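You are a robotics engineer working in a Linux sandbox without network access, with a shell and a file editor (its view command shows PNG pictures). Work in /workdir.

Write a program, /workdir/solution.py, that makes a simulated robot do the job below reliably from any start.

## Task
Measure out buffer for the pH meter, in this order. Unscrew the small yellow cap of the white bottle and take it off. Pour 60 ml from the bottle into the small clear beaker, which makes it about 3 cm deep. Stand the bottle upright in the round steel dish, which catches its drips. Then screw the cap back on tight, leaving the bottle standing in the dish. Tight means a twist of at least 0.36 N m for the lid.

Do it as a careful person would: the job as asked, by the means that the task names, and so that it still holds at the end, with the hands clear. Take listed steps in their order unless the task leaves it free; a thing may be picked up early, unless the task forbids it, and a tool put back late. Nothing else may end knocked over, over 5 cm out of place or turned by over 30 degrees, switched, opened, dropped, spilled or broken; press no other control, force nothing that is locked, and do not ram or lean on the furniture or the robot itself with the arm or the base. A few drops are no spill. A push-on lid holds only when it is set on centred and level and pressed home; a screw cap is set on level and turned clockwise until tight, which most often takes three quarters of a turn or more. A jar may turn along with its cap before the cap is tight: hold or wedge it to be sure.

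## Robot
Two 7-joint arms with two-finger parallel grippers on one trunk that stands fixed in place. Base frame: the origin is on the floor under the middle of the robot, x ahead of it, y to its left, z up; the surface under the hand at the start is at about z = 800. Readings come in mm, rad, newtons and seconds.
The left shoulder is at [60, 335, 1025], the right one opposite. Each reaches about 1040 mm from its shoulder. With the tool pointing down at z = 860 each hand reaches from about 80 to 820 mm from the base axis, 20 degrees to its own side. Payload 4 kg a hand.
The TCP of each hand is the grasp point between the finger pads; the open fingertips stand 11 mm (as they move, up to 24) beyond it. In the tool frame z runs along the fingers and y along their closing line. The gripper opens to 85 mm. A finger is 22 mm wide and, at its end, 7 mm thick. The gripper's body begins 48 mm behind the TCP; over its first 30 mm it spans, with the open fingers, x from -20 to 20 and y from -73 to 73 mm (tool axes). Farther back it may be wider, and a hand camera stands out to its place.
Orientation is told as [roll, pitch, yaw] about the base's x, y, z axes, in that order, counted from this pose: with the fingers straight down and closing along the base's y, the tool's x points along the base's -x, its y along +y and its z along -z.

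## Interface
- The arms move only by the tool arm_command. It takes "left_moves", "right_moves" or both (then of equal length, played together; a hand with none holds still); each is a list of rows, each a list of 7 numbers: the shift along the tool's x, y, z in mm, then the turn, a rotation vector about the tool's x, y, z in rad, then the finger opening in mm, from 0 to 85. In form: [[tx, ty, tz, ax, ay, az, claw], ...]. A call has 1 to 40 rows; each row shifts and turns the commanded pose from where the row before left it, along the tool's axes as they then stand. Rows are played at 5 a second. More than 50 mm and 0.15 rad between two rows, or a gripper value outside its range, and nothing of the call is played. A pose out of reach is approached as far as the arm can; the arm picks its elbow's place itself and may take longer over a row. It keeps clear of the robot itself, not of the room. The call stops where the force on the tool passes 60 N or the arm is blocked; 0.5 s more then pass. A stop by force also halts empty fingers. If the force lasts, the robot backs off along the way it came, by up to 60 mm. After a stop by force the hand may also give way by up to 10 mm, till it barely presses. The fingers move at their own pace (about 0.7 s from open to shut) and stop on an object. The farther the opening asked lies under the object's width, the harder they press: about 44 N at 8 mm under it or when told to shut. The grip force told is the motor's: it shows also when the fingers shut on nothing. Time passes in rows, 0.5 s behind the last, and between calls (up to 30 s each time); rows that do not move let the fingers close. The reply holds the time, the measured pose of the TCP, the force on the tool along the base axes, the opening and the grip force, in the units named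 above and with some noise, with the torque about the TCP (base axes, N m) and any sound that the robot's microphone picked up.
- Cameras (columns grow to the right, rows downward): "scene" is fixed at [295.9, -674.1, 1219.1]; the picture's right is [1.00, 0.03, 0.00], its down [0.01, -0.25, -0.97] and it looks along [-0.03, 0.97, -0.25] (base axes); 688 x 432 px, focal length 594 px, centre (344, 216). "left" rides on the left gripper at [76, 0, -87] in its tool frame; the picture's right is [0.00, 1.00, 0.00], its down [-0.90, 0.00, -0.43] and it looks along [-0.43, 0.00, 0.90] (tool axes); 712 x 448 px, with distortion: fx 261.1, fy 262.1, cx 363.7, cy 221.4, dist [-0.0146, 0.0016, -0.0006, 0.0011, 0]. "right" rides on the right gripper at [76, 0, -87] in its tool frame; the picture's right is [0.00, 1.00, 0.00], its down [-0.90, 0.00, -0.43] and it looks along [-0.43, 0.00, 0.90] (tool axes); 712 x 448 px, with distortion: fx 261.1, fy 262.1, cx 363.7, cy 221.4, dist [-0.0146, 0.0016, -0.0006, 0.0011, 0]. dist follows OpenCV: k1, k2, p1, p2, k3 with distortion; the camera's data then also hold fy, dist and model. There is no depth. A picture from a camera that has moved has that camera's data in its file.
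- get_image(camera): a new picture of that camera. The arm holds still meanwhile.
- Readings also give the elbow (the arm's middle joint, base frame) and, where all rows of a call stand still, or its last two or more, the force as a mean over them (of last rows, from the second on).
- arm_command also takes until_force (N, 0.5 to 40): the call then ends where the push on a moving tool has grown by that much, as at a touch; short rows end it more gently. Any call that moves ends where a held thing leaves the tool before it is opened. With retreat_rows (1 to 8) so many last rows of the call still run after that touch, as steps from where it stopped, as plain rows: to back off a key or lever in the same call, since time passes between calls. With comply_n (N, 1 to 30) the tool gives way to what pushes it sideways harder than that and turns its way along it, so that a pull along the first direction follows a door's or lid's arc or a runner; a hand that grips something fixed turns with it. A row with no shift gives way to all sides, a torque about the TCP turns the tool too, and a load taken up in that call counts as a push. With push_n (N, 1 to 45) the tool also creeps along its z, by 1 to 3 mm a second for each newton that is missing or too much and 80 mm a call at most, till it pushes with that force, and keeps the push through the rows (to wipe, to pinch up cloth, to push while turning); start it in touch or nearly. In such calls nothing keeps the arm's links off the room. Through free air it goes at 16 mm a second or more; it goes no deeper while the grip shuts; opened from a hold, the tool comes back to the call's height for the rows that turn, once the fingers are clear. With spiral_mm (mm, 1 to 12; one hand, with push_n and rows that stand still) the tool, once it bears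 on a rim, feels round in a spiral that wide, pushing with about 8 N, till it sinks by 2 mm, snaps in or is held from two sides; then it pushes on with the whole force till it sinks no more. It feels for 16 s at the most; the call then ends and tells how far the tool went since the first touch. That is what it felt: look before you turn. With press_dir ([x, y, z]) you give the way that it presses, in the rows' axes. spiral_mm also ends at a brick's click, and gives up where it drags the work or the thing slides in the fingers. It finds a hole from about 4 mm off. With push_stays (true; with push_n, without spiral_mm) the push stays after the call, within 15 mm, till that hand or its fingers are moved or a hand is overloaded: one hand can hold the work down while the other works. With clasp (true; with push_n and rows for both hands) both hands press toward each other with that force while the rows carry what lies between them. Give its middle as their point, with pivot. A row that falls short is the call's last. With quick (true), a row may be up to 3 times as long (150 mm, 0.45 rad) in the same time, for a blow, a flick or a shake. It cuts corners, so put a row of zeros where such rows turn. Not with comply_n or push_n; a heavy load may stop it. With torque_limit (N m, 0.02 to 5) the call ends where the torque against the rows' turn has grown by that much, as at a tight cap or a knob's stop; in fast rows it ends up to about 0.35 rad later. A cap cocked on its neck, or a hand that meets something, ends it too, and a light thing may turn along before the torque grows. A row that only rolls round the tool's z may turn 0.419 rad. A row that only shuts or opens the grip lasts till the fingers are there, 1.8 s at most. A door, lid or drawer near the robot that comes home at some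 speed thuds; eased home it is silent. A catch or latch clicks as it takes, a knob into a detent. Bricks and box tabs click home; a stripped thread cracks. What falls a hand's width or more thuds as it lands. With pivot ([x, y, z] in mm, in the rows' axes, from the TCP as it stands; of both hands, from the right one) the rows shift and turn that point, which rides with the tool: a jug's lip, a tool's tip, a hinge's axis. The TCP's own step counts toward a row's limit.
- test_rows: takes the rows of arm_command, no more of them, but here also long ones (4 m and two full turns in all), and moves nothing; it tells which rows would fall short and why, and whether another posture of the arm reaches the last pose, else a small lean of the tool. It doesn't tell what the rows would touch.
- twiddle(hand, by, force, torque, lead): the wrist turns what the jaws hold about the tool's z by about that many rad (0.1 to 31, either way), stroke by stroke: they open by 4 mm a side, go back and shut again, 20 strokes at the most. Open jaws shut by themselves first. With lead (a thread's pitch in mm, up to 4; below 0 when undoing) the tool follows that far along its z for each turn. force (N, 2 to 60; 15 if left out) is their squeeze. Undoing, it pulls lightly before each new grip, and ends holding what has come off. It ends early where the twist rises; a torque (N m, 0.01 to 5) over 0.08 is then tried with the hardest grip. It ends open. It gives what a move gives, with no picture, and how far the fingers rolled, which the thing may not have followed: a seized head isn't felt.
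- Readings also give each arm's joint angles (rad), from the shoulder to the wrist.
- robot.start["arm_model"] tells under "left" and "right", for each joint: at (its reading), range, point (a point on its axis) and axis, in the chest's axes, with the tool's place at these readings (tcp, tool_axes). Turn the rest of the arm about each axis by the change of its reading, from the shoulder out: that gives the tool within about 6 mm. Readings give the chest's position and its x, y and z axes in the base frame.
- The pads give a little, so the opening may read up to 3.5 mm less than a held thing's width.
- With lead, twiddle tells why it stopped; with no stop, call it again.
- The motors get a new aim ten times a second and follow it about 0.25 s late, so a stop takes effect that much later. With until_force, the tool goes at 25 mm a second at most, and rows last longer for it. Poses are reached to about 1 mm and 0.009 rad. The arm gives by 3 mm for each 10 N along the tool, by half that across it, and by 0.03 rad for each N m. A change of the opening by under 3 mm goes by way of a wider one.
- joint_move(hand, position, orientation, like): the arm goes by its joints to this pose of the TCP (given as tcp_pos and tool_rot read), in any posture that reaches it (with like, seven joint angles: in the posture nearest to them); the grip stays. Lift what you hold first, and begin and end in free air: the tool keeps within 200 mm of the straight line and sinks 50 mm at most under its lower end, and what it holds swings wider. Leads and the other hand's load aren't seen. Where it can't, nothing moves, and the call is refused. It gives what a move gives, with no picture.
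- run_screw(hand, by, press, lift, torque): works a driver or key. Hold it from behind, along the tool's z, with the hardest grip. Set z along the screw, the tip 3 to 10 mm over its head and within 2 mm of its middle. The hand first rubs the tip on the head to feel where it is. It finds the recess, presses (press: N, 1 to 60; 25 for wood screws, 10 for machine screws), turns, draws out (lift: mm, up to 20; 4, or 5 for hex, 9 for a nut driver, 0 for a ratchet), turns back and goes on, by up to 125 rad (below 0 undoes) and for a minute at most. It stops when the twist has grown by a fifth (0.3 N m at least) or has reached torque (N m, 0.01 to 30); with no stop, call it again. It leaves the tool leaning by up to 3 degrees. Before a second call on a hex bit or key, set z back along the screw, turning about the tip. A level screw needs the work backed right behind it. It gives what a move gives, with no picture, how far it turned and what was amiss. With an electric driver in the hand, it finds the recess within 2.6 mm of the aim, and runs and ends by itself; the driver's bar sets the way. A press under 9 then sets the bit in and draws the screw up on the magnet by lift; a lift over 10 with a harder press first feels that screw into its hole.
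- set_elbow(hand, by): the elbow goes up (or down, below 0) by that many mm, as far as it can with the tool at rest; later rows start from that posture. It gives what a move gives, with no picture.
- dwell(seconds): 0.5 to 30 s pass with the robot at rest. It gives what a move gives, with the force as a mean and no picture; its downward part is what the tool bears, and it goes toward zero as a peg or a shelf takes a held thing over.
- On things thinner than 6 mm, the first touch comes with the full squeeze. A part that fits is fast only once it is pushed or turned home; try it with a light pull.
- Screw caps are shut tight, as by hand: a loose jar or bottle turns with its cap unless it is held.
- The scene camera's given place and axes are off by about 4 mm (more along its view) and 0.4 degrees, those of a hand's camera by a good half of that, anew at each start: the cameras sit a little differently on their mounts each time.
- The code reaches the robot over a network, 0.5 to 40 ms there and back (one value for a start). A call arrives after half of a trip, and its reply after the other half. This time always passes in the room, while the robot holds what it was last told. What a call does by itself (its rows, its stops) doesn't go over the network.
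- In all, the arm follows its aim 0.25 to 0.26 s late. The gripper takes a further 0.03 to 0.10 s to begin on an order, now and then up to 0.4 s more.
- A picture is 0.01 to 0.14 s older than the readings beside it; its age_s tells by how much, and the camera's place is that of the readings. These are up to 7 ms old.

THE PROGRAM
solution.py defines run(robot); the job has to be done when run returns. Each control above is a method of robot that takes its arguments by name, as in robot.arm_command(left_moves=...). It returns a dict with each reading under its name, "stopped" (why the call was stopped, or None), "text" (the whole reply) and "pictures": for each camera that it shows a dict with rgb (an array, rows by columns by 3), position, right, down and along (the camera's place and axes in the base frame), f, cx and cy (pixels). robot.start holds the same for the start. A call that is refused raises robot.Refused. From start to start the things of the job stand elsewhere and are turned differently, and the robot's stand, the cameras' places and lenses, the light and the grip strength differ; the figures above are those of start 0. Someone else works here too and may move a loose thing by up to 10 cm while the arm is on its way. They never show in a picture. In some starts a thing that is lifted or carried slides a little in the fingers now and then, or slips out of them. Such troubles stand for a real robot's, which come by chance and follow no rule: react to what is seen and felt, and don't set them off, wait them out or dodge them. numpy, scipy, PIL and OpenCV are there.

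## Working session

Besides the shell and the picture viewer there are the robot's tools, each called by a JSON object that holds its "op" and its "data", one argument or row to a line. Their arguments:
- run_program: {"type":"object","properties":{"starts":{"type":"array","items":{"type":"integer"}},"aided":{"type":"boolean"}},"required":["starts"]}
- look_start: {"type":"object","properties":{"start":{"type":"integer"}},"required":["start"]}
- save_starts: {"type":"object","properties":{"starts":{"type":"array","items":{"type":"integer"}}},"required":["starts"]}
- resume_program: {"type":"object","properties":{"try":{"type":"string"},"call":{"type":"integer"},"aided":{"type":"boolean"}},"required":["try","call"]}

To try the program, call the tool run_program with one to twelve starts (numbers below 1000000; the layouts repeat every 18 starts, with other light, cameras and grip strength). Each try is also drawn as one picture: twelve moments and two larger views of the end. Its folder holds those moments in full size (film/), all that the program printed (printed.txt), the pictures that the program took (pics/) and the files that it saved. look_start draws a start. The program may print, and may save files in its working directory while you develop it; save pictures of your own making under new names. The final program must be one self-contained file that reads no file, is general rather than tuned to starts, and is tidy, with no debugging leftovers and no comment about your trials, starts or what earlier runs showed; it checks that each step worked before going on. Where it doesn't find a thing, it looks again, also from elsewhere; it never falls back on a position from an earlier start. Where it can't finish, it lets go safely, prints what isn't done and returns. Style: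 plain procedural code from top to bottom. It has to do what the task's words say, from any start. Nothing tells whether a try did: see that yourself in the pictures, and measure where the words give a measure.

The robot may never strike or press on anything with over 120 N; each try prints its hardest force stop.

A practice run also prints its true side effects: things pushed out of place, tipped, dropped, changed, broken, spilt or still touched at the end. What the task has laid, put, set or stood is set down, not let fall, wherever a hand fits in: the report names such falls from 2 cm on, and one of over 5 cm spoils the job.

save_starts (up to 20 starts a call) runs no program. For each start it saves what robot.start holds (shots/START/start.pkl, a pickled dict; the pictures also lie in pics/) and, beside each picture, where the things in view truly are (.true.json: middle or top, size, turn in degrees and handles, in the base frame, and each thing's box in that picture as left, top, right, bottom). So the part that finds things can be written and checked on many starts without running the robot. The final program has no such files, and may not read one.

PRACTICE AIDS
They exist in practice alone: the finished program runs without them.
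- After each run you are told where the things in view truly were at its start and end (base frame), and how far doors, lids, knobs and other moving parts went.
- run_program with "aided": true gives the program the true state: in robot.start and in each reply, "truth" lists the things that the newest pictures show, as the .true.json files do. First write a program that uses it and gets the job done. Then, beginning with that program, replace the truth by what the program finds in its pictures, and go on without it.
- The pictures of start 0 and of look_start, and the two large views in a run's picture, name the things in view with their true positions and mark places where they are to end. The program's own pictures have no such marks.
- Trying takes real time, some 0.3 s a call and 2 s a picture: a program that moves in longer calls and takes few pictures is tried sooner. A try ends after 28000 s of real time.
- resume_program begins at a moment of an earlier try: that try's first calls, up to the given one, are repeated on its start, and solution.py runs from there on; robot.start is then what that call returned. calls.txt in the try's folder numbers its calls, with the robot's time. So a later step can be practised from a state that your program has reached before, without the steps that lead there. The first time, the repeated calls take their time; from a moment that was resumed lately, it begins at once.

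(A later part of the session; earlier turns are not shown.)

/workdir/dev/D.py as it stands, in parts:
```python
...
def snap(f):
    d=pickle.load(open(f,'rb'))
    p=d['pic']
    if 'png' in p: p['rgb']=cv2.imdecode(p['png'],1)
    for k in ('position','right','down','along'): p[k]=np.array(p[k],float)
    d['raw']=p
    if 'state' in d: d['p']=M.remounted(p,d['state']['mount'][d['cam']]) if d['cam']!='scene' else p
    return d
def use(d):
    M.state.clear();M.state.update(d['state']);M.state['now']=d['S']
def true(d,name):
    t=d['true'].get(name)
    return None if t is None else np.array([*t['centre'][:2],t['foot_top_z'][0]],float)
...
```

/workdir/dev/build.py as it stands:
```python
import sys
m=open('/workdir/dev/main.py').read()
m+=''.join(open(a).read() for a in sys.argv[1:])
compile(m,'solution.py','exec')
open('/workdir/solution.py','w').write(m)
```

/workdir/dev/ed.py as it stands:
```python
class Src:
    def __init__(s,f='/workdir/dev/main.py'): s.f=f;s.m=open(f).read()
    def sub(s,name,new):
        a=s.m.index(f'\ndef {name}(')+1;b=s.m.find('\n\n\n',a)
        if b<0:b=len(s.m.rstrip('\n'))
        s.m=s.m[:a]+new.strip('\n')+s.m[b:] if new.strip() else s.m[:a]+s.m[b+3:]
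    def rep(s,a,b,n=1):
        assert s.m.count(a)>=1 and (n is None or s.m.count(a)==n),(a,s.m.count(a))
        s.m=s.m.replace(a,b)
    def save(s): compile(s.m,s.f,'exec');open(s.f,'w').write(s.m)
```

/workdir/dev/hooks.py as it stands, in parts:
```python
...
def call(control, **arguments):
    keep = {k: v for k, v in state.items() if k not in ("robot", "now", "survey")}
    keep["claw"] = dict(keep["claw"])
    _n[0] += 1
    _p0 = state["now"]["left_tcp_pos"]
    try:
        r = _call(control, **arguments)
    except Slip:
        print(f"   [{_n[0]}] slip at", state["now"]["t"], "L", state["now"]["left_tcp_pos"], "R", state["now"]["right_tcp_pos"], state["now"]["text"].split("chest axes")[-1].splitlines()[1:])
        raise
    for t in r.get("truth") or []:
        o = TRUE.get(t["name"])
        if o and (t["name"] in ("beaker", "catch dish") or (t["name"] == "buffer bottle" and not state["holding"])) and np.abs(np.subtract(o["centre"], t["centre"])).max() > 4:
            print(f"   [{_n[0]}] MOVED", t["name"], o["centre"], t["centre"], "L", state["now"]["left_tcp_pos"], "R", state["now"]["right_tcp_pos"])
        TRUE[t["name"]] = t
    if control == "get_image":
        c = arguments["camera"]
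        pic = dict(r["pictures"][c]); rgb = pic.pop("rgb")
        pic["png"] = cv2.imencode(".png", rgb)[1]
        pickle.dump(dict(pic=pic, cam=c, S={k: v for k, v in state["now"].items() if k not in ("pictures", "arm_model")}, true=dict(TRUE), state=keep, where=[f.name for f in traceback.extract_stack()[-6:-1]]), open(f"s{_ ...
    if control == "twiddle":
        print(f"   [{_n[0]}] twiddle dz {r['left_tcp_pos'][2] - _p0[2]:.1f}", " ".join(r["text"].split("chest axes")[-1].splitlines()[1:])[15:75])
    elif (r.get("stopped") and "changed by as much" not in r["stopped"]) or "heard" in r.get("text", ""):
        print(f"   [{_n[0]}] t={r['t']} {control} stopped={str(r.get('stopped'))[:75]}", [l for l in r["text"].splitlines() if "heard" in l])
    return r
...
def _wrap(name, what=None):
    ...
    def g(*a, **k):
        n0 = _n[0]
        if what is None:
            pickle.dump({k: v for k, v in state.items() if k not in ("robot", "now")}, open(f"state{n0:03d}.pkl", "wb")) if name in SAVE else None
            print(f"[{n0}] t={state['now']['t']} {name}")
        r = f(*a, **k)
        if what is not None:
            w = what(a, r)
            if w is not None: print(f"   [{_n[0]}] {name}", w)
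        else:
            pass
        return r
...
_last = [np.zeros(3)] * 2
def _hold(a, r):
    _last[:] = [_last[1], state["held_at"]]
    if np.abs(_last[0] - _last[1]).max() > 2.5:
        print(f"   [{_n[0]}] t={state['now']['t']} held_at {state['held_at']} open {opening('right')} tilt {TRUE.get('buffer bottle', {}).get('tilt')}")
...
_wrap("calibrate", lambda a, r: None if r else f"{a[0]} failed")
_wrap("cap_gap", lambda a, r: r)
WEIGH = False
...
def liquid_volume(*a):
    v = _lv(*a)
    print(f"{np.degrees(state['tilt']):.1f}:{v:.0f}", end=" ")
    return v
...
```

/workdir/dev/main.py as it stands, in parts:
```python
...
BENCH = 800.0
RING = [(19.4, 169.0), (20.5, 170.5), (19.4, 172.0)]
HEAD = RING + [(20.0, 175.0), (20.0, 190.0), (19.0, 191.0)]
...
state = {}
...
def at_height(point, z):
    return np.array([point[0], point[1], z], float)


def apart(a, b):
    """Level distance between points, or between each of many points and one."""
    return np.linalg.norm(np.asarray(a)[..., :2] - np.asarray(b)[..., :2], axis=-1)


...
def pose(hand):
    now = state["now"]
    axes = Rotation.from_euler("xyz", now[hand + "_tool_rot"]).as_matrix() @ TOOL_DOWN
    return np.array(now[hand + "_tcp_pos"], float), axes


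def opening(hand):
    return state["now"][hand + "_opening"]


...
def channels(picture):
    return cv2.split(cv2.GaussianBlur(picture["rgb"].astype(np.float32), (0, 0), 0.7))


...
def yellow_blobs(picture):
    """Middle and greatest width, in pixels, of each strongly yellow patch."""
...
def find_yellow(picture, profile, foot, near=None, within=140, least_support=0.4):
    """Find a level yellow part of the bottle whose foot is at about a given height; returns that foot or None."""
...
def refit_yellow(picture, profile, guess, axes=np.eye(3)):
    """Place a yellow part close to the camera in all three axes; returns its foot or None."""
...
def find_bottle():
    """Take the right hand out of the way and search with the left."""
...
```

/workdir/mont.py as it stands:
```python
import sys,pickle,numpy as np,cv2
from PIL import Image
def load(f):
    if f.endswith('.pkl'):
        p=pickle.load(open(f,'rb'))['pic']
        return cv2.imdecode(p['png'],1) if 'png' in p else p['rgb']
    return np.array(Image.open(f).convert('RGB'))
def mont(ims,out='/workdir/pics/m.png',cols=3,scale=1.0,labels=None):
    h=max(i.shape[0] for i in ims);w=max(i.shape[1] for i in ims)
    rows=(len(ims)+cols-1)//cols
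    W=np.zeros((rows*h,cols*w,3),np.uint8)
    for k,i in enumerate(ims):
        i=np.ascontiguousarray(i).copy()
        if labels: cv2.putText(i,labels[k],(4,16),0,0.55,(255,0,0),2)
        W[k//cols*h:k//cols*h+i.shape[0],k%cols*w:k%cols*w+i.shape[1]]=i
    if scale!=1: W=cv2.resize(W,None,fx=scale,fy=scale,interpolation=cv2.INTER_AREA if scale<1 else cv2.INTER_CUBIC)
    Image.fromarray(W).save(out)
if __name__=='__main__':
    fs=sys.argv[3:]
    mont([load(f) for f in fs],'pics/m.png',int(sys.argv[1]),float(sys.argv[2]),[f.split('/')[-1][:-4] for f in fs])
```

View /workdir/pics/m.png

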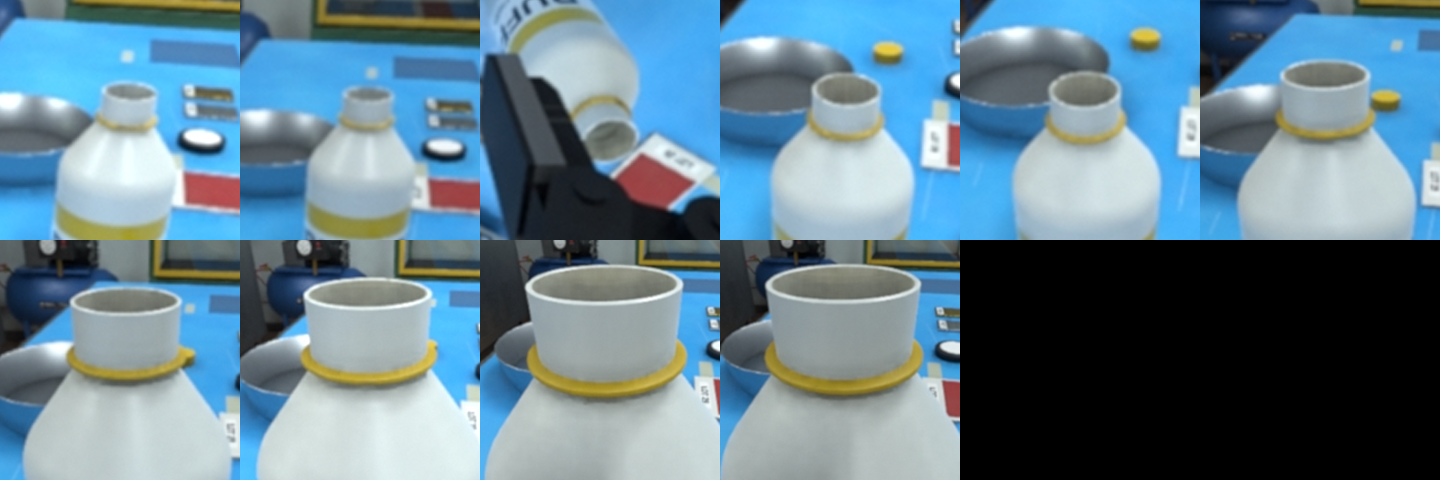

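```bash
cd /workdir/dev && python3 - <<'E'
from ed import Src
s=Src()
s.sub("yellow_blobs",'''def yellow_blobs(picture, palenesses):
    """Middle and greatest width, in pixels, of each yellow patch, for each given most of blue to red."""
    r, g, b = channels(picture)
    for paleness in palenesses:
        mask = (np.minimum(r, g) - b > 30) & (b < paleness * r) & (g > 0.65 * r) & (g < 1.15 * r)
        for contour in cv2.findContours(mask.astype(np.uint8), cv2.RETR_EXTERNAL, cv2.CHAIN_APPROX_NONE)[0]:
            middle, radius = cv2.minEnclosingCircle(contour)
            if radius > 7:
                yield middle, 2 * radius
''')
s.rep("in yellow_blobs(picture):","in yellow_blobs(picture, (0.6, 0.7, 0.8) if profile is RING else (0.6,)):")
s.rep('''            if foot is None:
                break
            moved, state["bottle"] = apart(foot, state["bottle"]), at_height(foot, state["bottle"][2])
''','''            lost = foot is None or abs(foot[2] - state["bottle"][2]) > 15
            if lost:
                break
            moved, state["bottle"] = apart(foot, state["bottle"]), at_height(foot, state["bottle"][2])
''')
s.rep('''        if foot is None:
            find_bottle()
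''','''        if lost:
            find_bottle()
''')
s.rep('''    """Middle and greatest width, in pixels, of each yellow patch, for each given most of blue to red."""''',
      '''    """Middle and greatest width, in pixels, of each yellow patch; a paleness is the most blue allowed per red."""''')
s.save()
E
python3 - <<'E'
from D import *
from main import *
o=[];zs=[]
fs=[r[0] for r in pickle.load(open('views.pkl','rb')) if r[1]=='right']+sorted(glob.glob('../runs/025_start31/s0[0-4]*_right.pkl'))
for f in fs:
    d=snap(f);p=d['p'];t=true(d,'buffer bottle');st=d['state']
    if st['capped']: continue
    if d['S']['right_tcp_pos'][2]>950:
        r=find_yellow(p,RING,BENCH,st['bottle'])
        o.append(f"{f[8:11]}/{f[-14:-10]} off{apart(st['bottle'],t):.0f}:{'-' if r is None else round(float(apart(r,t)))}")
    else:
        r=refit_yellow(p,RING,st['bottle']);zs.append(None if r is None else round(r[2]-st['bottle'][2]))
print('; '.join(o));print(zs)
E
sed -n '/^def grip_bottle/,/^def carry_bottle/p' main.py
```

```text
def grip_bottle():
    """Close in on the standing bottle from the side, looking again at every stage, and grip it."""
    for _ in range(6):
        left_aside()
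        heading = holding_heading(state["bottle"])
        axes = from_side(heading)
        high = at_height(state["bottle"] - 150 * toward(heading), HOVER + 20)
        if pose("right")[1][2, 2] < -0.5:
            swing("right", high, axes, ELBOW_OUT)
        else:
            rise("right", high[2])
            move("right", high, axes)
        for back, above in ((150, 80), (110, 20), (70, 0), (35, 0), (0, 0)):
            goal = state["bottle"] + (GRIP_HEIGHT + above) * UP - back * axes[:, 2]
            move("right", goal, axes, step=30.0 if back > 50 else 8.0, within=4.0 if back > 70 else 1.0)
            picture = look("right")
            foot = find_yellow(picture, bottle_top(), state["bottle"][2], state["bottle"]) if above else None
            if foot is None:
                foot = refit_yellow(picture, bottle_top(), state["bottle"])
            lost = foot is None or abs(foot[2] - state["bottle"][2]) > 15
            if lost:
                break
            moved, state["bottle"] = apart(foot, state["bottle"]), at_height(foot, state["bottle"][2])
            if moved > (30 if above else 8 if back > 50 else 3):
                break
        else:
            if close_on_bottle():
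                return
        if back < 110:
            move("right", pose("right")[0] - (110 - back) * axes[:, 2], step=15.0)
        if lost:
            find_bottle()
    raise Trouble("the bottle could not be gripped")


def find_bottle():
    """Take the right hand out of the way and search with the left."""
    rise("right", HOVER)
    move("right", at_height(RIGHT_REST, HOVER), from_side(holding_heading(RIGHT_REST)))
    foot = search(spot_bottle, state["bottle"])
    if foot is None:
        raise Trouble("the bottle was not found standing anywhere")
    state["bottle"] = foot


def carry_bottle(foot, heading):Traceback (most recent call last):
  File "<stdin>", line 7, in <module>
KeyError: 'capped'
```

```bash
cd /workdir/dev && python3 - <<'E'
from D import *
from main import *
o=[];zs=[];zc=[]
fs=[r[0] for r in pickle.load(open('views.pkl','rb')) if r[1]=='right']+sorted(glob.glob('../runs/025_start31/s0[0-4]*_right.pkl'))
for f in fs:
    d=snap(f);p=d['p'];t=true(d,'buffer bottle');st=d['state']
    if 'bottle' not in st: continue
    high=d['S']['right_tcp_pos'][2]>950
    if st.get('capped',True):
        if not high:
            r=refit_yellow(p,HEAD,st['bottle']);zc.append(np.nan if r is None else r[2]-st['bottle'][2])
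    elif high:
        r=find_yellow(p,RING,BENCH,st['bottle'])
        o.append(f"{f[8:11]}/{f[-14:-10]} off{apart(st['bottle'],t):.0f}:{'-' if r is None else round(float(apart(r,t)))}")
    else:
        r=refit_yellow(p,RING,st['bottle']);zs.append(None if r is None else round(r[2]-st['bottle'][2]))
print('; '.join(o));print(zs);print(len(zc),np.isnan(zc).sum(),np.nanpercentile(zc,[0,5,50,95,100]))
E
```

```text
010/s069 off0:2; 010/s071 off2:0; 013/s089 off1:1; 018/s053 off1:2; 018/s056 off2:2; 021/s012 off0:1; 021/s015 off1:2; 024/s053 off376:-; 024/s061 off480:-; 024/s078 off480:-; 024/s086 off507:-; 024/s094 off509:-; 025/s008 off182:-; 025/s013 off222:-; 025/s023 off35:3; 025/s028 off6:2; 025/s030 off5:4; 025/s045 off2:-; 025/s049 off324:-
[1, 1, 1, 1, 3, 2, 2, 3, 2, 0, 1, 0, 0, 0, 1, 0, 0, 2, 3, 2, 3]
192 0 [-1.58 -0.81  0.78  2.65  3.02]
```

```bash
cd /workdir && cp dev/main.py dev/main_026.py && python3 - <<'E'
h=open('dev/hooks.py').read()
h=h.replace('''            print(f"[{n0}] t={state['now']['t']} {name}")''','''            if name in ("recover", "fetch_cap", "stand_on_bench"): print(f"[{n0}] t={state['now']['t']} {name}")''')
h=h.replace('''    print(f"{np.degrees(state['tilt']):.1f}:{v:.0f}", end=" ")''','''    if state["tilt"] < 1.36 and v > 2: print(f"rest:{v:.1f}", end=" ")''')
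h=h.replace('''    if control == "twiddle":\n        print''','''    if control == "twiddle":\n        ("come off" in r["text"] or "torque asked" in r["text"]) or print''')
h=h.replace('''and "changed by as much" not in r["stopped"])''','''and "changed by as much" not in r["stopped"] and "it sank" not in r["stopped"])''')
h=h.replace("np.abs(_last[0] - _last[1]).max() > 2.5:","np.abs(_last[0] - _last[1]).max() > 4 and _last[0].any():")
h=h.replace('''_wrap("cap_gap", lambda a, r: r)''','''_wrap("cap_gap", lambda a, r: "None" if r is None else r if not -1.6 < r < 0.3 else None)''')
open('dev/hooks_q.py','w').write(h)
E
python3 dev/build.py dev/hooks_q.py
```

```text
(no output)
```

{"op": "run_program", "data": {
  "starts": [42,43,44,45,46,47,48,49,50,51,52,53],
  "aided": true
}}

```text
start 42: the program ran to its end; ended at 221 s after 142 calls; force stops 0; side effects: none; picture: runs/026_start42/film.png
truly, at the start (base frame, mm): buffer bottle middle [393.0, -133.0, 894.0], turned -66.0 degrees; beaker middle [459.0, -447.0, 835.0], turned 114.0 degrees; catch dish middle [346.0, 175.0, 823.0], turned 9.0 degrees; lid middle [393.0, -133.0, 983.0], turned -66.0 degrees; leather tab middle [590.0, -330.0, 802.0], turned -90.0 degrees; tread block middle [630.0, -460.0, 806.0], turned -87.0 degrees; brass eyelet middle [600.0, -220.0, 802.0], turned 90.0 degrees; leather tab middle [660.0, -330.0, 802.0], turned -90.0 degrees; shoulder pad middle [640.0, 23.0, 806.0]
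truly, at the end (base frame, mm): buffer bottle middle [344.0, 178.0, 898.0], turned -46.0 degrees; beaker middle [459.0, -447.0, 835.0], turned 114.0 degrees; catch dish middle [346.0, 175.0, 823.0], turned 9.0 degrees; lid middle [344.0, 178.0, 987.0], turned -123.0 degrees; shoulder pad middle [640.0, 23.0, 806.0]; shoulder pad middle [640.0, 213.0, 806.0]; brass eyelet middle [600.0, -130.0, 802.0], turned 90.0 degrees; brass eyelet middle [630.0, -175.0, 802.0], turned 90.0 degrees
truly, parts that move: needle detector power switch turns from -7 (shut) to 7 (open) degrees: -7 at the start, -7 to -7 on the way, -7 at the end; needle detector sense dial turns from 0 (shut) to 60 (open) degrees: 0 at the start, 0 to 0 on the way, 0 at the end; colour meter read button slides from 0 (shut) to 3 (open) mm: -0 at the start, -0 to -0 on the way, -0 at the end; hardness tester power switch turns from -7 (shut) to 7 (open) degrees: -7 at the start, -7 to -7 on the way, -7 at the end; hardness tester head slides from 0 (shut) to 70 (open) mm: 68.9 at the start, 68.9 to 68.9 on the way, 68.9 at the end; eyelet press ram slides from 0 (shut) to 42 (open) mm: -0 at the start, -0 to -0 on the way, -0 at the end
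   [8] find_vessel beaker [ 459.72 -450.09  800.  ] err [ 0.72 -3.09  0.  ]
rest:59.1    [125] held_cap [ 1.08  0.33 17.51] tilt 0
Done: about 59 ml poured, and the bottle stands capped in the dish

start 43: the program ran to its end; ended at 262 s after 175 calls; force stops 0; side effects: none; picture: runs/026_start43/film.png
truly, at the start (base frame, mm): buffer bottle middle [573.0, -211.0, 894.0], turned -56.0 degrees; beaker middle [436.0, -275.0, 835.0], turned 123.0 degrees; catch dish middle [423.0, 351.0, 823.0], turned -141.0 degrees; lid middle [573.0, -211.0, 983.0], turned -56.0 degrees; shoulder pad middle [690.0, 163.0, 806.0]; shoulder pad middle [690.0, -27.0, 806.0]; brass eyelet middle [650.0, -180.0, 802.0], turned 90.0 degrees
truly, at the end (base frame, mm): buffer bottle middle [419.0, 357.0, 898.0], turned -22.0 degrees; beaker middle [436.0, -275.0, 835.0], turned 123.0 degrees; catch dish middle [423.0, 351.0, 823.0], turned -141.0 degrees; lid middle [419.0, 357.0, 987.0], turned -31.0 degrees; shade card middle [680.0, 360.0, 802.0], turned -90.0 degrees; shoulder pad middle [690.0, 163.0, 806.0]; calibration tile middle [670.0, 490.0, 806.0], turned 90.0 degrees
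truly, parts that move: eyelet press ram slides from 0 (shut) to 42 (open) mm: -0 at the start, -0 to -0 on the way, -0 at the end; needle detector sense dial turns from 0 (shut) to 60 (open) degrees: 0 at the start, 0 to 0 on the way, 0 at the end; needle detector power switch turns from -7 (shut) to 7 (open) degrees: -7 at the start, -7 to -7 on the way, -7 at the end; inspection bench second door turns from 0 (shut) to 100 (open) degrees: 0 at the start, 0 to 0 on the way, 0 at the end
[26] t=33.2 stand_on_bench
   [30] t=37.4 held_at [  5.36  -0.   114.99] open 76.6 tilt 2
   [39] t=47.2 held_at [ -0.65  -0.   110.58] open 77.0 tilt 0
Trouble: the bottle has left the fingers
[55] t=103.2 recover
rest:58.7    [137] t=177.9 held_at [  4.58  -0.   114.82] open 76.8 tilt 3
   [146] t=188.8 held_at [ -0.88  -0.   109.03] open 76.8 tilt 0
Done: about 59 ml poured, and the bottle stands capped in the dish

start 44: the program ran to its end; ended at 233 s after 149 calls; force stops 0; side effects: none; picture: runs/026_start44/film.png
truly, at the start (base frame, mm): buffer bottle middle [483.0, -207.0, 894.0], turned 156.0 degrees; beaker middle [533.0, -457.0, 835.0], turned 141.0 degrees; catch dish middle [380.0, 331.0, 823.0], turned -168.0 degrees; lid middle [483.0, -207.0, 983.0], turned 156.0 degrees
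truly, at the end (base frame, mm): buffer bottle middle [376.0, 329.0, 898.0], turned -175.0 degrees; beaker middle [533.0, -457.0, 835.0], turned 141.0 degrees; catch dish middle [380.0, 331.0, 823.0], turned -168.0 degrees; lid middle [376.0, 329.0, 987.0], turned 174.0 degrees; shoulder pad middle [640.0, 213.0, 806.0]; shade card middle [630.0, 410.0, 802.0], turned -90.0 degrees; shoulder pad middle [640.0, 23.0, 806.0]; calibration tile middle [620.0, 540.0, 806.0], turned 90.0 degrees; needle detector power switch middle [817.0, 294.0, 867.0], turned to -7.0 degrees (shut -7.0, open 7.0)
truly, parts that move: eyelet press ram slides from 0 (shut) to 42 (open) mm: -0 at the start, -0 to -0 on the way, -0 at the end; needle detector sense dial turns from 0 (shut) to 60 (open) degrees: 0 at the start, 0 to 0 on the way, 0 at the end; eyelet press lever turns from 0 (shut) to 70 (open) degrees: -0 at the start, -0 to -0 on the way, -0 at the end; hardness tester head slides from 0 (shut) to 70 (open) mm: 68.9 at the start, 68.9 to 68.9 on the way, 68.9 at the end; needle detector power switch turns from -7 (shut) to 7 (open) degrees: -7 at the start, -7 to -7 on the way, -7 at the end
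[24] t=31.1 stand_on_bench
rest:59.8 Done: about 60 ml poured, and the bottle stands capped in the dish

start 45: the program ran to its end; ended at 216 s after 141 calls; force stops 0; side effects: none; picture: runs/026_start45/film.png
truly, at the start (base frame, mm): buffer bottle middle [439.0, -11.0, 894.0], turned -17.0 degrees; beaker middle [281.0, -132.0, 835.0], turned -83.0 degrees; catch dish middle [423.0, 334.0, 823.0], turned -54.0 degrees; lid middle [439.0, -11.0, 983.0], turned -17.0 degrees; shoulder pad middle [640.0, 213.0, 806.0]; shoulder pad middle [640.0, 23.0, 806.0]; brass eyelet middle [600.0, -130.0, 802.0], turned 90.0 degrees; shade card middle [630.0, 410.0, 802.0], turned -90.0 degrees
truly, at the end (base frame, mm): buffer bottle middle [420.0, 333.0, 898.0], turned -16.0 degrees; beaker middle [281.0, -132.0, 835.0], turned -83.0 degrees; catch dish middle [423.0, 334.0, 823.0], turned -54.0 degrees; lid middle [420.0, 333.0, 987.0], turned 3.0 degrees; shoulder pad middle [640.0, 213.0, 806.0]; shade card middle [630.0, 410.0, 802.0], turned -90.0 degrees; shoulder pad middle [640.0, 23.0, 806.0]; needle detector power switch middle [817.0, 293.0, 867.0], turned to -7.0 degrees (shut -7.0, open 7.0); calibration tile middle [620.0, 540.0, 806.0], turned 90.0 degrees; needle detector sense dial middle [809.0, 88.0, 872.0], turned to 0.0 degrees (shut 0.0, open 60.0)
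truly, parts that move: needle detector sense dial turns from 0 (shut) to 60 (open) degrees: 0 at the start, 0 to 0 on the way, 0 at the end; eyelet press ram slides from 0 (shut) to 42 (open) mm: -0 at the start, -0 to -0 on the way, -0 at the end; needle detector power switch turns from -7 (shut) to 7 (open) degrees: -7 at the start, -7 to -7 on the way, -7 at the end; colour meter read button slides from 0 (shut) to 3 (open) mm: -0 at the start, -0 to -0 on the way, -0 at the end
   [35] held_cap [ 0.65  0.35 12.68] tilt 1
rest:59.4 Done: about 59 ml poured, and the bottle stands capped in the dish

start 46: the program ran to its end; ended at 215 s after 139 calls; force stops 0; side effects: none; picture: runs/026_start46/film.png
truly, at the start (base frame, mm): buffer bottle middle [303.0, -142.0, 894.0], turned -153.0 degrees; beaker middle [528.0, -268.0, 835.0], turned 83.0 degrees; catch dish middle [425.0, 242.0, 823.0], turned -45.0 degrees; lid middle [303.0, -142.0, 983.0], turned -153.0 degrees; leather tab middle [590.0, -330.0, 802.0], turned -90.0 degrees; brass eyelet middle [600.0, -220.0, 802.0], turned 90.0 degrees; shoulder pad middle [640.0, 23.0, 806.0]; brass eyelet middle [600.0, -130.0, 802.0], turned 90.0 degrees; brass eyelet middle [630.0, -175.0, 802.0], turned 90.0 degrees
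truly, at the end (base frame, mm): buffer bottle middle [426.0, 244.0, 898.0], turned -164.0 degrees; beaker middle [528.0, -268.0, 835.0], turned 83.0 degrees; catch dish middle [425.0, 242.0, 823.0], turned -45.0 degrees; lid middle [426.0, 244.0, 987.0], turned -153.0 degrees; shoulder pad middle [640.0, 213.0, 806.0]; shoulder pad middle [640.0, 23.0, 806.0]; needle detector sense dial middle [809.0, 89.0, 872.0], turned to 0.0 degrees (shut 0.0, open 60.0); shade card middle [630.0, 410.0, 802.0], turned -90.0 degrees; brass eyelet middle [600.0, -130.0, 802.0], turned 90.0 degrees; needle detector power switch middle [817.0, 294.0, 867.0], turned to -7.0 degrees (shut -7.0, open 7.0)
truly, parts that move: eyelet press ram slides from 0 (shut) to 42 (open) mm: -0 at the start, -0 to -0 on the way, -0 at the end; needle detector sense dial turns from 0 (shut) to 60 (open) degrees: 0 at the start, 0 to 0 on the way, 0 at the end; needle detector power switch turns from -7 (shut) to 7 (open) degrees: -7 at the start, -7 to -7 on the way, -7 at the end
   [32] held_cap [ 0.07 -0.4  24.95] tilt 0
rest:59.5 Done: about 60 ml poured, and the bottle stands capped in the dish

start 47: the program ran to its end; ended at 225 s after 149 calls; force stops 0; side effects: none; picture: runs/026_start47/film.png
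truly, at the start (base frame, mm): buffer bottle middle [410.0, -164.0, 894.0], turned 95.0 degrees; beaker middle [583.0, -250.0, 835.0], turned -18.0 degrees; catch dish middle [445.0, 316.0, 823.0], turned 129.0 degrees; lid middle [410.0, -164.0, 983.0], turned 95.0 degrees; brass eyelet middle [650.0, -220.0, 802.0], turned 90.0 degrees; leather tab middle [640.0, -330.0, 802.0], turned -90.0 degrees
truly, at the end (base frame, mm): buffer bottle middle [445.0, 320.0, 898.0], turned 97.0 degrees; beaker middle [583.0, -250.0, 835.0], turned -18.0 degrees; catch dish middle [445.0, 316.0, 823.0], turned 129.0 degrees; lid middle [445.0, 320.0, 987.0], turned 102.0 degrees; shoulder pad middle [690.0, 213.0, 806.0]; shade card middle [680.0, 410.0, 802.0], turned -90.0 degrees; shoulder pad middle [690.0, 23.0, 806.0]; needle detector power switch middle [867.0, 293.0, 867.0], turned to -7.0 degrees (shut -7.0, open 7.0); needle detector sense dial middle [859.0, 88.0, 872.0], turned to 0.0 degrees (shut 0.0, open 60.0)
truly, parts that move: eyelet press ram slides from 0 (shut) to 42 (open) mm: -0 at the start, -0 to -0 on the way, -0 at the end; needle detector sense dial turns from 0 (shut) to 60 (open) degrees: 0 at the start, 0 to 0 on the way, 0 at the end; hardness tester power switch turns from -7 (shut) to 7 (open) degrees: -7 at the start, -7 to -7 on the way, -7 at the end; eyelet press lever turns from 0 (shut) to 70 (open) degrees: -0 at the start, -0 to -0 on the way, -0 at the end; needle detector power switch turns from -7 (shut) to 7 (open) degrees: -7 at the start, -7 to -7 on the way, -7 at the end
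Trouble: it found no way there; nothing moved
[10] t=14.7 recover
[24] t=27.6 stand_on_bench
   [67] find_vessel beaker [ 584.36 -255.22  800.  ] err [ 1.36 -5.22  0.  ]
rest:59.3 Done: about 59 ml poured, and the bottle stands capped in the dish

start 48: the program ran to its end; ended at 261 s after 174 calls; force stops 0; side effects: none; picture: runs/026_start48/film.png
truly, at the start (base frame, mm): buffer bottle middle [302.0, -289.0, 894.0], turned -7.0 degrees; beaker middle [475.0, -429.0, 835.0], turned -161.0 degrees; catch dish middle [453.0, 32.0, 823.0], turned -89.0 degrees; lid middle [302.0, -289.0, 983.0], turned -7.0 degrees; brass eyelet middle [600.0, -80.0, 802.0], turned 90.0 degrees; shoulder pad middle [640.0, 73.0, 806.0]; brass eyelet middle [630.0, -125.0, 802.0], turned 90.0 degrees; brass eyelet middle [600.0, -170.0, 802.0], turned 90.0 degrees; eyelet press ram middle [820.0, -170.0, 937.0], slid to -0.0 (shut 0.0, open 42.0)
truly, at the end (base frame, mm): buffer bottle middle [452.0, 34.0, 898.0], turned 2.0 degrees; beaker middle [475.0, -429.0, 835.0], turned -161.0 degrees; catch dish middle [453.0, 32.0, 823.0], turned -89.0 degrees; lid middle [452.0, 34.0, 987.0], turned -52.0 degrees; brass eyelet middle [600.0, -80.0, 802.0], turned 90.0 degrees; brass eyelet middle [600.0, -170.0, 802.0], turned 90.0 degrees; brass eyelet middle [630.0, -125.0, 802.0], turned 90.0 degrees; shoulder pad middle [640.0, 73.0, 806.0]; leather tab middle [590.0, -280.0, 802.0], turned -90.0 degrees; eyelet press ram middle [820.0, -170.0, 937.0], slid to -0.0 (shut 0.0, open 42.0); leather tab middle [660.0, -280.0, 802.0], turned -90.0 degrees; needle detector sense dial middle [809.0, 139.0, 872.0], turned to 0.0 degrees (shut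 0.0, open 60.0); shoulder pad middle [640.0, 263.0, 806.0]
truly, parts that move: eyelet press ram slides from 0 (shut) to 42 (open) mm: -0 at the start, -0 to -0 on the way, -0 at the end; needle detector sense dial turns from 0 (shut) to 60 (open) degrees: 0 at the start, 0 to 0 on the way, 0 at the end; hardness tester head slides from 0 (shut) to 70 (open) mm: 68.9 at the start, 68.9 to 68.9 on the way, 68.9 at the end; eyelet press lever turns from 0 (shut) to 70 (open) degrees: -0 at the start, -0 to -0 on the way, -0 at the end
[23] t=40.0 stand_on_bench
   [29] t=48.4 held_at [  5.73   0.   112.33] open 76.7 tilt 2
   [34] t=52.0 held_at [ -0.26   0.   110.08] open 76.8 tilt 0
   [53] t=111.9 held_at [  2.52   0.   116.52] open 76.8 tilt 2
rest:57.8    [99] t=143.5 held_at [  3.63   0.   120.74] open 76.8 tilt 3
   [103] t=147.2 held_at [  4.36   0.   126.07] open 76.8 tilt 6
Trouble: the bottle does not stand upright between the fingers
[112] t=157.1 recover
   [127] t=170.8 held_at [  0.2    0.   108.43] open 76.8 tilt 0
   [162] held_cap [ 1.95  0.32 19.01] tilt 0
Done: about 58 ml poured, and the bottle stands capped in the dish

start 49: the program ran to its end; ended at 240 s after 155 calls; force stops 0; side effects: none; picture: runs/026_start49/film.png
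truly, at the start (base frame, mm): buffer bottle middle [516.0, 160.0, 894.0], turned 14.0 degrees; beaker middle [341.0, 33.0, 835.0], turned -94.0 degrees; catch dish middle [394.0, 453.0, 823.0], turned -83.0 degrees; lid middle [516.0, 160.0, 983.0], turned 14.0 degrees; brass eyelet middle [600.0, -130.0, 802.0], turned 90.0 degrees; shoulder pad middle [640.0, 23.0, 806.0]; calibration tile middle [620.0, 540.0, 806.0], turned 90.0 degrees; shade card middle [630.0, 410.0, 802.0], turned -90.0 degrees; brass eyelet middle [630.0, -175.0, 802.0], turned 90.0 degrees; brass eyelet middle [600.0, -220.0, 802.0], turned 90.0 degrees; plated coupon middle [640.0, 660.0, 802.0], turned -90.0 degrees
truly, at the end (base frame, mm): buffer bottle middle [392.0, 454.0, 898.0], turned 22.0 degrees; beaker middle [341.0, 33.0, 835.0], turned -94.0 degrees; catch dish middle [394.0, 453.0, 823.0], turned -83.0 degrees; lid middle [392.0, 454.0, 987.0], turned -13.0 degrees; shade card middle [630.0, 410.0, 802.0], turned -90.0 degrees; shoulder pad middle [640.0, 213.0, 806.0]; calibration tile middle [620.0, 540.0, 806.0], turned 90.0 degrees
truly, parts that move: eyelet press ram slides from 0 (shut) to 42 (open) mm: -0 at the start, -0 to -0 on the way, -0 at the end; needle detector sense dial turns from 0 (shut) to 60 (open) degrees: 0 at the start, 0 to 0 on the way, 0 at the end; needle detector power switch turns from -7 (shut) to 7 (open) degrees: -7 at the start, -7 to -7 on the way, -7 at the end; plating gauge power switch turns from -7 (shut) to 7 (open) degrees: -7 at the start, -7 to -7 on the way, -7 at the end; colour meter power switch turns from -7 (shut) to 7 (open) degrees: -7 at the start, -7 to -7 on the way, -7 at the end; colour meter read button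 slides from 0 (shut) to 3 (open) mm: -0 at the start, -0 to -0 on the way, -0 at the end; bag sealer seconds dial turns from 0 (shut) to 120 (open) degrees: 0 at the start, 0 to 0 on the way, 0 at the end
   [6] calibrate right failed
rest:61.6 Done: about 62 ml poured, and the bottle stands capped in the dish

start 50: the program ran to its end; ended at 223 s after 139 calls; force stops 0; side effects: none; picture: runs/026_start50/film.png
truly, at the start (base frame, mm): buffer bottle middle [448.0, 78.0, 894.0], turned 166.0 degrees; beaker middle [489.0, -256.0, 835.0], turned 159.0 degrees; catch dish middle [405.0, 389.0, 823.0], turned 50.0 degrees; lid middle [448.0, 78.0, 983.0], turned 166.0 degrees
truly, at the end (base frame, mm): buffer bottle middle [402.0, 390.0, 898.0], turned 172.0 degrees; beaker middle [489.0, -256.0, 835.0], turned 159.0 degrees; catch dish middle [405.0, 389.0, 823.0], turned 49.0 degrees; lid middle [402.0, 390.0, 987.0], turned 132.0 degrees; shoulder pad middle [690.0, 213.0, 806.0]; shade card middle [680.0, 410.0, 802.0], turned -90.0 degrees; calibration tile middle [670.0, 540.0, 806.0], turned 90.0 degrees
truly, parts that move: needle detector sense dial turns from 0 (shut) to 60 (open) degrees: 0 at the start, 0 to 0 on the way, 0 at the end; plating gauge power switch turns from -7 (shut) to 7 (open) degrees: -7 at the start, -7 to -7 on the way, -7 at the end; colour meter power switch turns from -7 (shut) to 7 (open) degrees: -7 at the start, -7 to -7 on the way, -7 at the end; eyelet press ram slides from 0 (shut) to 42 (open) mm: -0 at the start, -0 to -0 on the way, -0 at the end; needle detector power switch turns from -7 (shut) to 7 (open) degrees: -7 at the start, -7 to -7 on the way, -7 at the end
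rest:60.8 Done: about 61 ml poured, and the bottle stands capped in the dish

start 51: the program ran to its end; ended at 206 s after 138 calls; force stops 0; side effects: none; picture: runs/026_start51/film.png
truly, at the start (base frame, mm): buffer bottle middle [487.0, -78.0, 894.0], turned -44.0 degrees; beaker middle [288.0, -144.0, 835.0], turned 157.0 degrees; catch dish middle [445.0, 164.0, 823.0], turned -64.0 degrees; lid middle [487.0, -78.0, 983.0], turned -44.0 degrees; shoulder pad middle [640.0, 163.0, 806.0]; shoulder pad middle [640.0, -27.0, 806.0]; shade card middle [630.0, 360.0, 802.0], turned -90.0 degrees; brass eyelet middle [600.0, -270.0, 802.0], turned 90.0 degrees; brass eyelet middle [600.0, -180.0, 802.0], turned 90.0 degrees; brass eyelet middle [630.0, -225.0, 802.0], turned 90.0 degrees; leather tab middle [590.0, -380.0, 802.0], turned -90.0 degrees; needle detector sense dial middle [809.0, 39.0, 872.0], turned to 0.0 degrees (shut 0.0, open 60.0)
truly, at the end (base frame, mm): buffer bottle middle [444.0, 168.0, 898.0], turned -32.0 degrees; beaker middle [288.0, -144.0, 835.0], turned 157.0 degrees; catch dish middle [445.0, 164.0, 823.0], turned -64.0 degrees; lid middle [444.0, 168.0, 987.0], turned -115.0 degrees; shoulder pad middle [640.0, 163.0, 806.0]; shoulder pad middle [640.0, -27.0, 806.0]; needle detector sense dial middle [809.0, 39.0, 872.0], turned to 0.0 degrees (shut 0.0, open 60.0); shade card middle [630.0, 360.0, 802.0], turned -90.0 degrees; needle detector power switch middle [817.0, 244.0, 867.0], turned to -7.0 degrees (shut -7.0, open 7.0)
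truly, parts that move: needle detector sense dial turns from 0 (shut) to 60 (open) degrees: 0 at the start, 0 to 0 on the way, 0 at the end; eyelet press ram slides from 0 (shut) to 42 (open) mm: -0 at the start, -0 to -0 on the way, -0 at the end; needle detector power switch turns from -7 (shut) to 7 (open) degrees: -7 at the start, -7 to -7 on the way, -7 at the end; colour meter read button slides from 0 (shut) to 3 (open) mm: -0 at the start, -0 to -0 on the way, -0 at the end; colour meter power switch turns from -7 (shut) to 7 (open) degrees: -7 at the start, -7 to -7 on the way, -7 at the end; plating gauge power switch turns from -7 (shut) to 7 (open) degrees: -7 at the start, -7 to -7 on the way, -7 at the end
rest:61.5 Done: about 61 ml poured, and the bottle stands capped in the dish

start 52: the program ran to its end; ended at 240 s after 152 calls; force stops 0; side effects: none; picture: runs/026_start52/film.png
truly, at the start (base frame, mm): buffer bottle middle [367.0, -278.0, 894.0], turned -157.0 degrees; beaker middle [492.0, -262.0, 835.0], turned 2.0 degrees; catch dish middle [419.0, 172.0, 823.0], turned -172.0 degrees; lid middle [367.0, -278.0, 983.0], turned -157.0 degrees; leather tab middle [640.0, -330.0, 802.0], turned -90.0 degrees; tread block middle [680.0, -460.0, 806.0], turned -87.0 degrees; tread block middle [680.0, -550.0, 806.0], turned -95.0 degrees; leather tab middle [710.0, -330.0, 802.0], turned -90.0 degrees
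truly, at the end (base frame, mm): buffer bottle middle [418.0, 177.0, 898.0], turned -143.0 degrees; beaker middle [492.0, -262.0, 835.0], turned 2.0 degrees; catch dish middle [419.0, 172.0, 823.0], turned -173.0 degrees; lid middle [418.0, 177.0, 987.0], turned 144.0 degrees; shoulder pad middle [690.0, 23.0, 806.0]; shoulder pad middle [690.0, 213.0, 806.0]; brass eyelet middle [650.0, -130.0, 802.0], turned 90.0 degrees; brass eyelet middle [680.0, -175.0, 802.0], turned 90.0 degrees; needle detector sense dial middle [859.0, 89.0, 872.0], turned to 0.0 degrees (shut 0.0, open 60.0); brass eyelet middle [650.0, -220.0, 802.0], turned 90.0 degrees
truly, parts that move: colour meter read button slides from 0 (shut) to 3 (open) mm: -0 at the start, -0 to -0 on the way, -0 at the end; eyelet press ram slides from 0 (shut) to 42 (open) mm: -0 at the start, -0 to -0 on the way, -0 at the end; needle detector sense dial turns from 0 (shut) to 60 (open) degrees: 0 at the start, 0 to 0 on the way, 0 at the end; needle detector power switch turns from -7 (shut) to 7 (open) degrees: -7 at the start, -7 to -7 on the way, -7 at the end
[24] t=41.0 stand_on_bench
   [47] held_cap [ 0.13 -1.33 24.22] tilt 0
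   [58] t=114.9 held_at [ -0.51   0.   116.29] open 76.8 tilt 1
rest:58.7    [122] t=164.0 held_at [ -1.62   0.   110.57] open 76.7 tilt 0
   [137] held_cap [ 1.04 -0.24 24.41] tilt 0
Done: about 59 ml poured, and the bottle stands capped in the dish

start 53: the program ran to its end; ended at 248 s after 146 calls; force stops 0; side effects: none; picture: runs/026_start53/film.png
truly, at the start (base frame, mm): buffer bottle middle [372.0, -71.0, 894.0], turned -12.0 degrees; beaker middle [423.0, -290.0, 835.0], turned 150.0 degrees; catch dish middle [470.0, 106.0, 823.0], turned -13.0 degrees; lid middle [372.0, -71.0, 983.0], turned -12.0 degrees; leather tab middle [640.0, -330.0, 802.0], turned -90.0 degrees; tread block middle [680.0, -460.0, 806.0], turned -87.0 degrees; brass eyelet middle [650.0, -220.0, 802.0], turned 90.0 degrees; leather tab middle [710.0, -330.0, 802.0], turned -90.0 degrees; tread block middle [680.0, -550.0, 806.0], turned -95.0 degrees; brass eyelet middle [680.0, -175.0, 802.0], turned 90.0 degrees
truly, at the end (base frame, mm): buffer bottle middle [467.0, 114.0, 898.0], turned -27.0 degrees; beaker middle [423.0, -290.0, 835.0], turned 150.0 degrees; catch dish middle [470.0, 106.0, 823.0], turned -13.0 degrees; lid middle [467.0, 114.0, 987.0], turned -50.0 degrees; shoulder pad middle [690.0, 23.0, 806.0]; brass eyelet middle [650.0, -130.0, 802.0], turned 90.0 degrees; brass eyelet middle [680.0, -175.0, 802.0], turned 90.0 degrees; shoulder pad middle [690.0, 213.0, 806.0]; brass eyelet middle [650.0, -220.0, 802.0], turned 90.0 degrees; needle detector sense dial middle [859.0, 89.0, 872.0], turned to 0.0 degrees (shut 0.0, open 60.0)
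truly, parts that move: needle detector sense dial turns from 0 (shut) to 60 (open) degrees: 0 at the start, 0 to 0 on the way, 0 at the end; needle detector power switch turns from -7 (shut) to 7 (open) degrees: -7 at the start, -7 to -7 on the way, -7 at the end
rest:60.8    [114] t=162.1 held_at [ -0.86  -0.   109.41] open 76.7 tilt 0
Done: about 61 ml poured, and the bottle stands capped in the dish
```

```bash
cd /workdir/dev && sed -n 7,14p ../runs/026_start47/calls.txt | tr '\n' ';'; echo; sed -n 104,116p ../runs/026_start48/calls.txt | tr '\n' ';'; echo; python3 - <<'E'
from D import *
from main import *
ims=[]
for f in sorted(glob.glob('../runs/026_start48/s1[01]*_*.pkl')):
    n=int(f.split('/')[-1][1:4])
    if not 103<=n<=113: continue
    d=snap(f);use(d);b=d['true']['buffer bottle']
    print(n,d['cam'],d['where'][-3:],pose('right')[0],opening('right'),b['centre'],b.get('tilt'),state['held_at'])
    ims.append(cv2.resize(d['p']['rgb'],(445,280)))
ims=ims[-3:]
cv2.imwrite('../pics/m.png',np.hstack(ims)[...,::-1])
E
```

```text
7 9.3 s arm_command;8 9.3 s get_image;9 14.7 s arm_command;10 15.5 s arm_command;11 19.7 s joint_move;12 20.8 s arm_command;13 20.8 s get_image;14 22.0 s arm_command;
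104 149.3 s arm_command;105 149.3 s get_image;106 149.4 s get_image;107 153.5 s arm_command;108 153.5 s get_image;109 155.9 s arm_command;110 155.9 s get_image;111 157.1 s arm_command;112 157.2 s get_image;113 159.9 s arm_command;114 161.2 s arm_command;115 162.5 s arm_command;116 163.6 s arm_command;
103 right ['g', 'check_hold', 'look'] [ 502.2 -126.6 1016.3] 76.8 [501.0, -122.0, 985.0] 6 [  3.63   0.   120.74]
105 left ['stand_in_dish', 'over_dish', 'look'] [ 450.1   36.3 1020.8] 76.8 [449.0, 41.0, 989.0] 6 [  4.36   0.   126.07]
106 right ['g', 'check_hold', 'look'] [ 450.1   36.3 1020.8] 76.8 [449.0, 41.0, 989.0] 6 [  4.36   0.   126.07]
108 right ['g', 'check_hold', 'look'] [449.6  37.  938.7] 76.8 [447.0, 45.0, 906.0] 8 [  3.38   0.   126.58]
110 right ['g', 'check_hold', 'look'] [450.4  36.9 933.4] 76.8 [448.0, 45.0, 901.0] 8 [  2.47   0.   129.17]
112 right ['stand_in_dish', 'stand_bottle', 'look'] [450.3  36.9 933.5] 85.4 [444.0, 63.0, 898.0] 0 [  2.52   0.   128.81]
```

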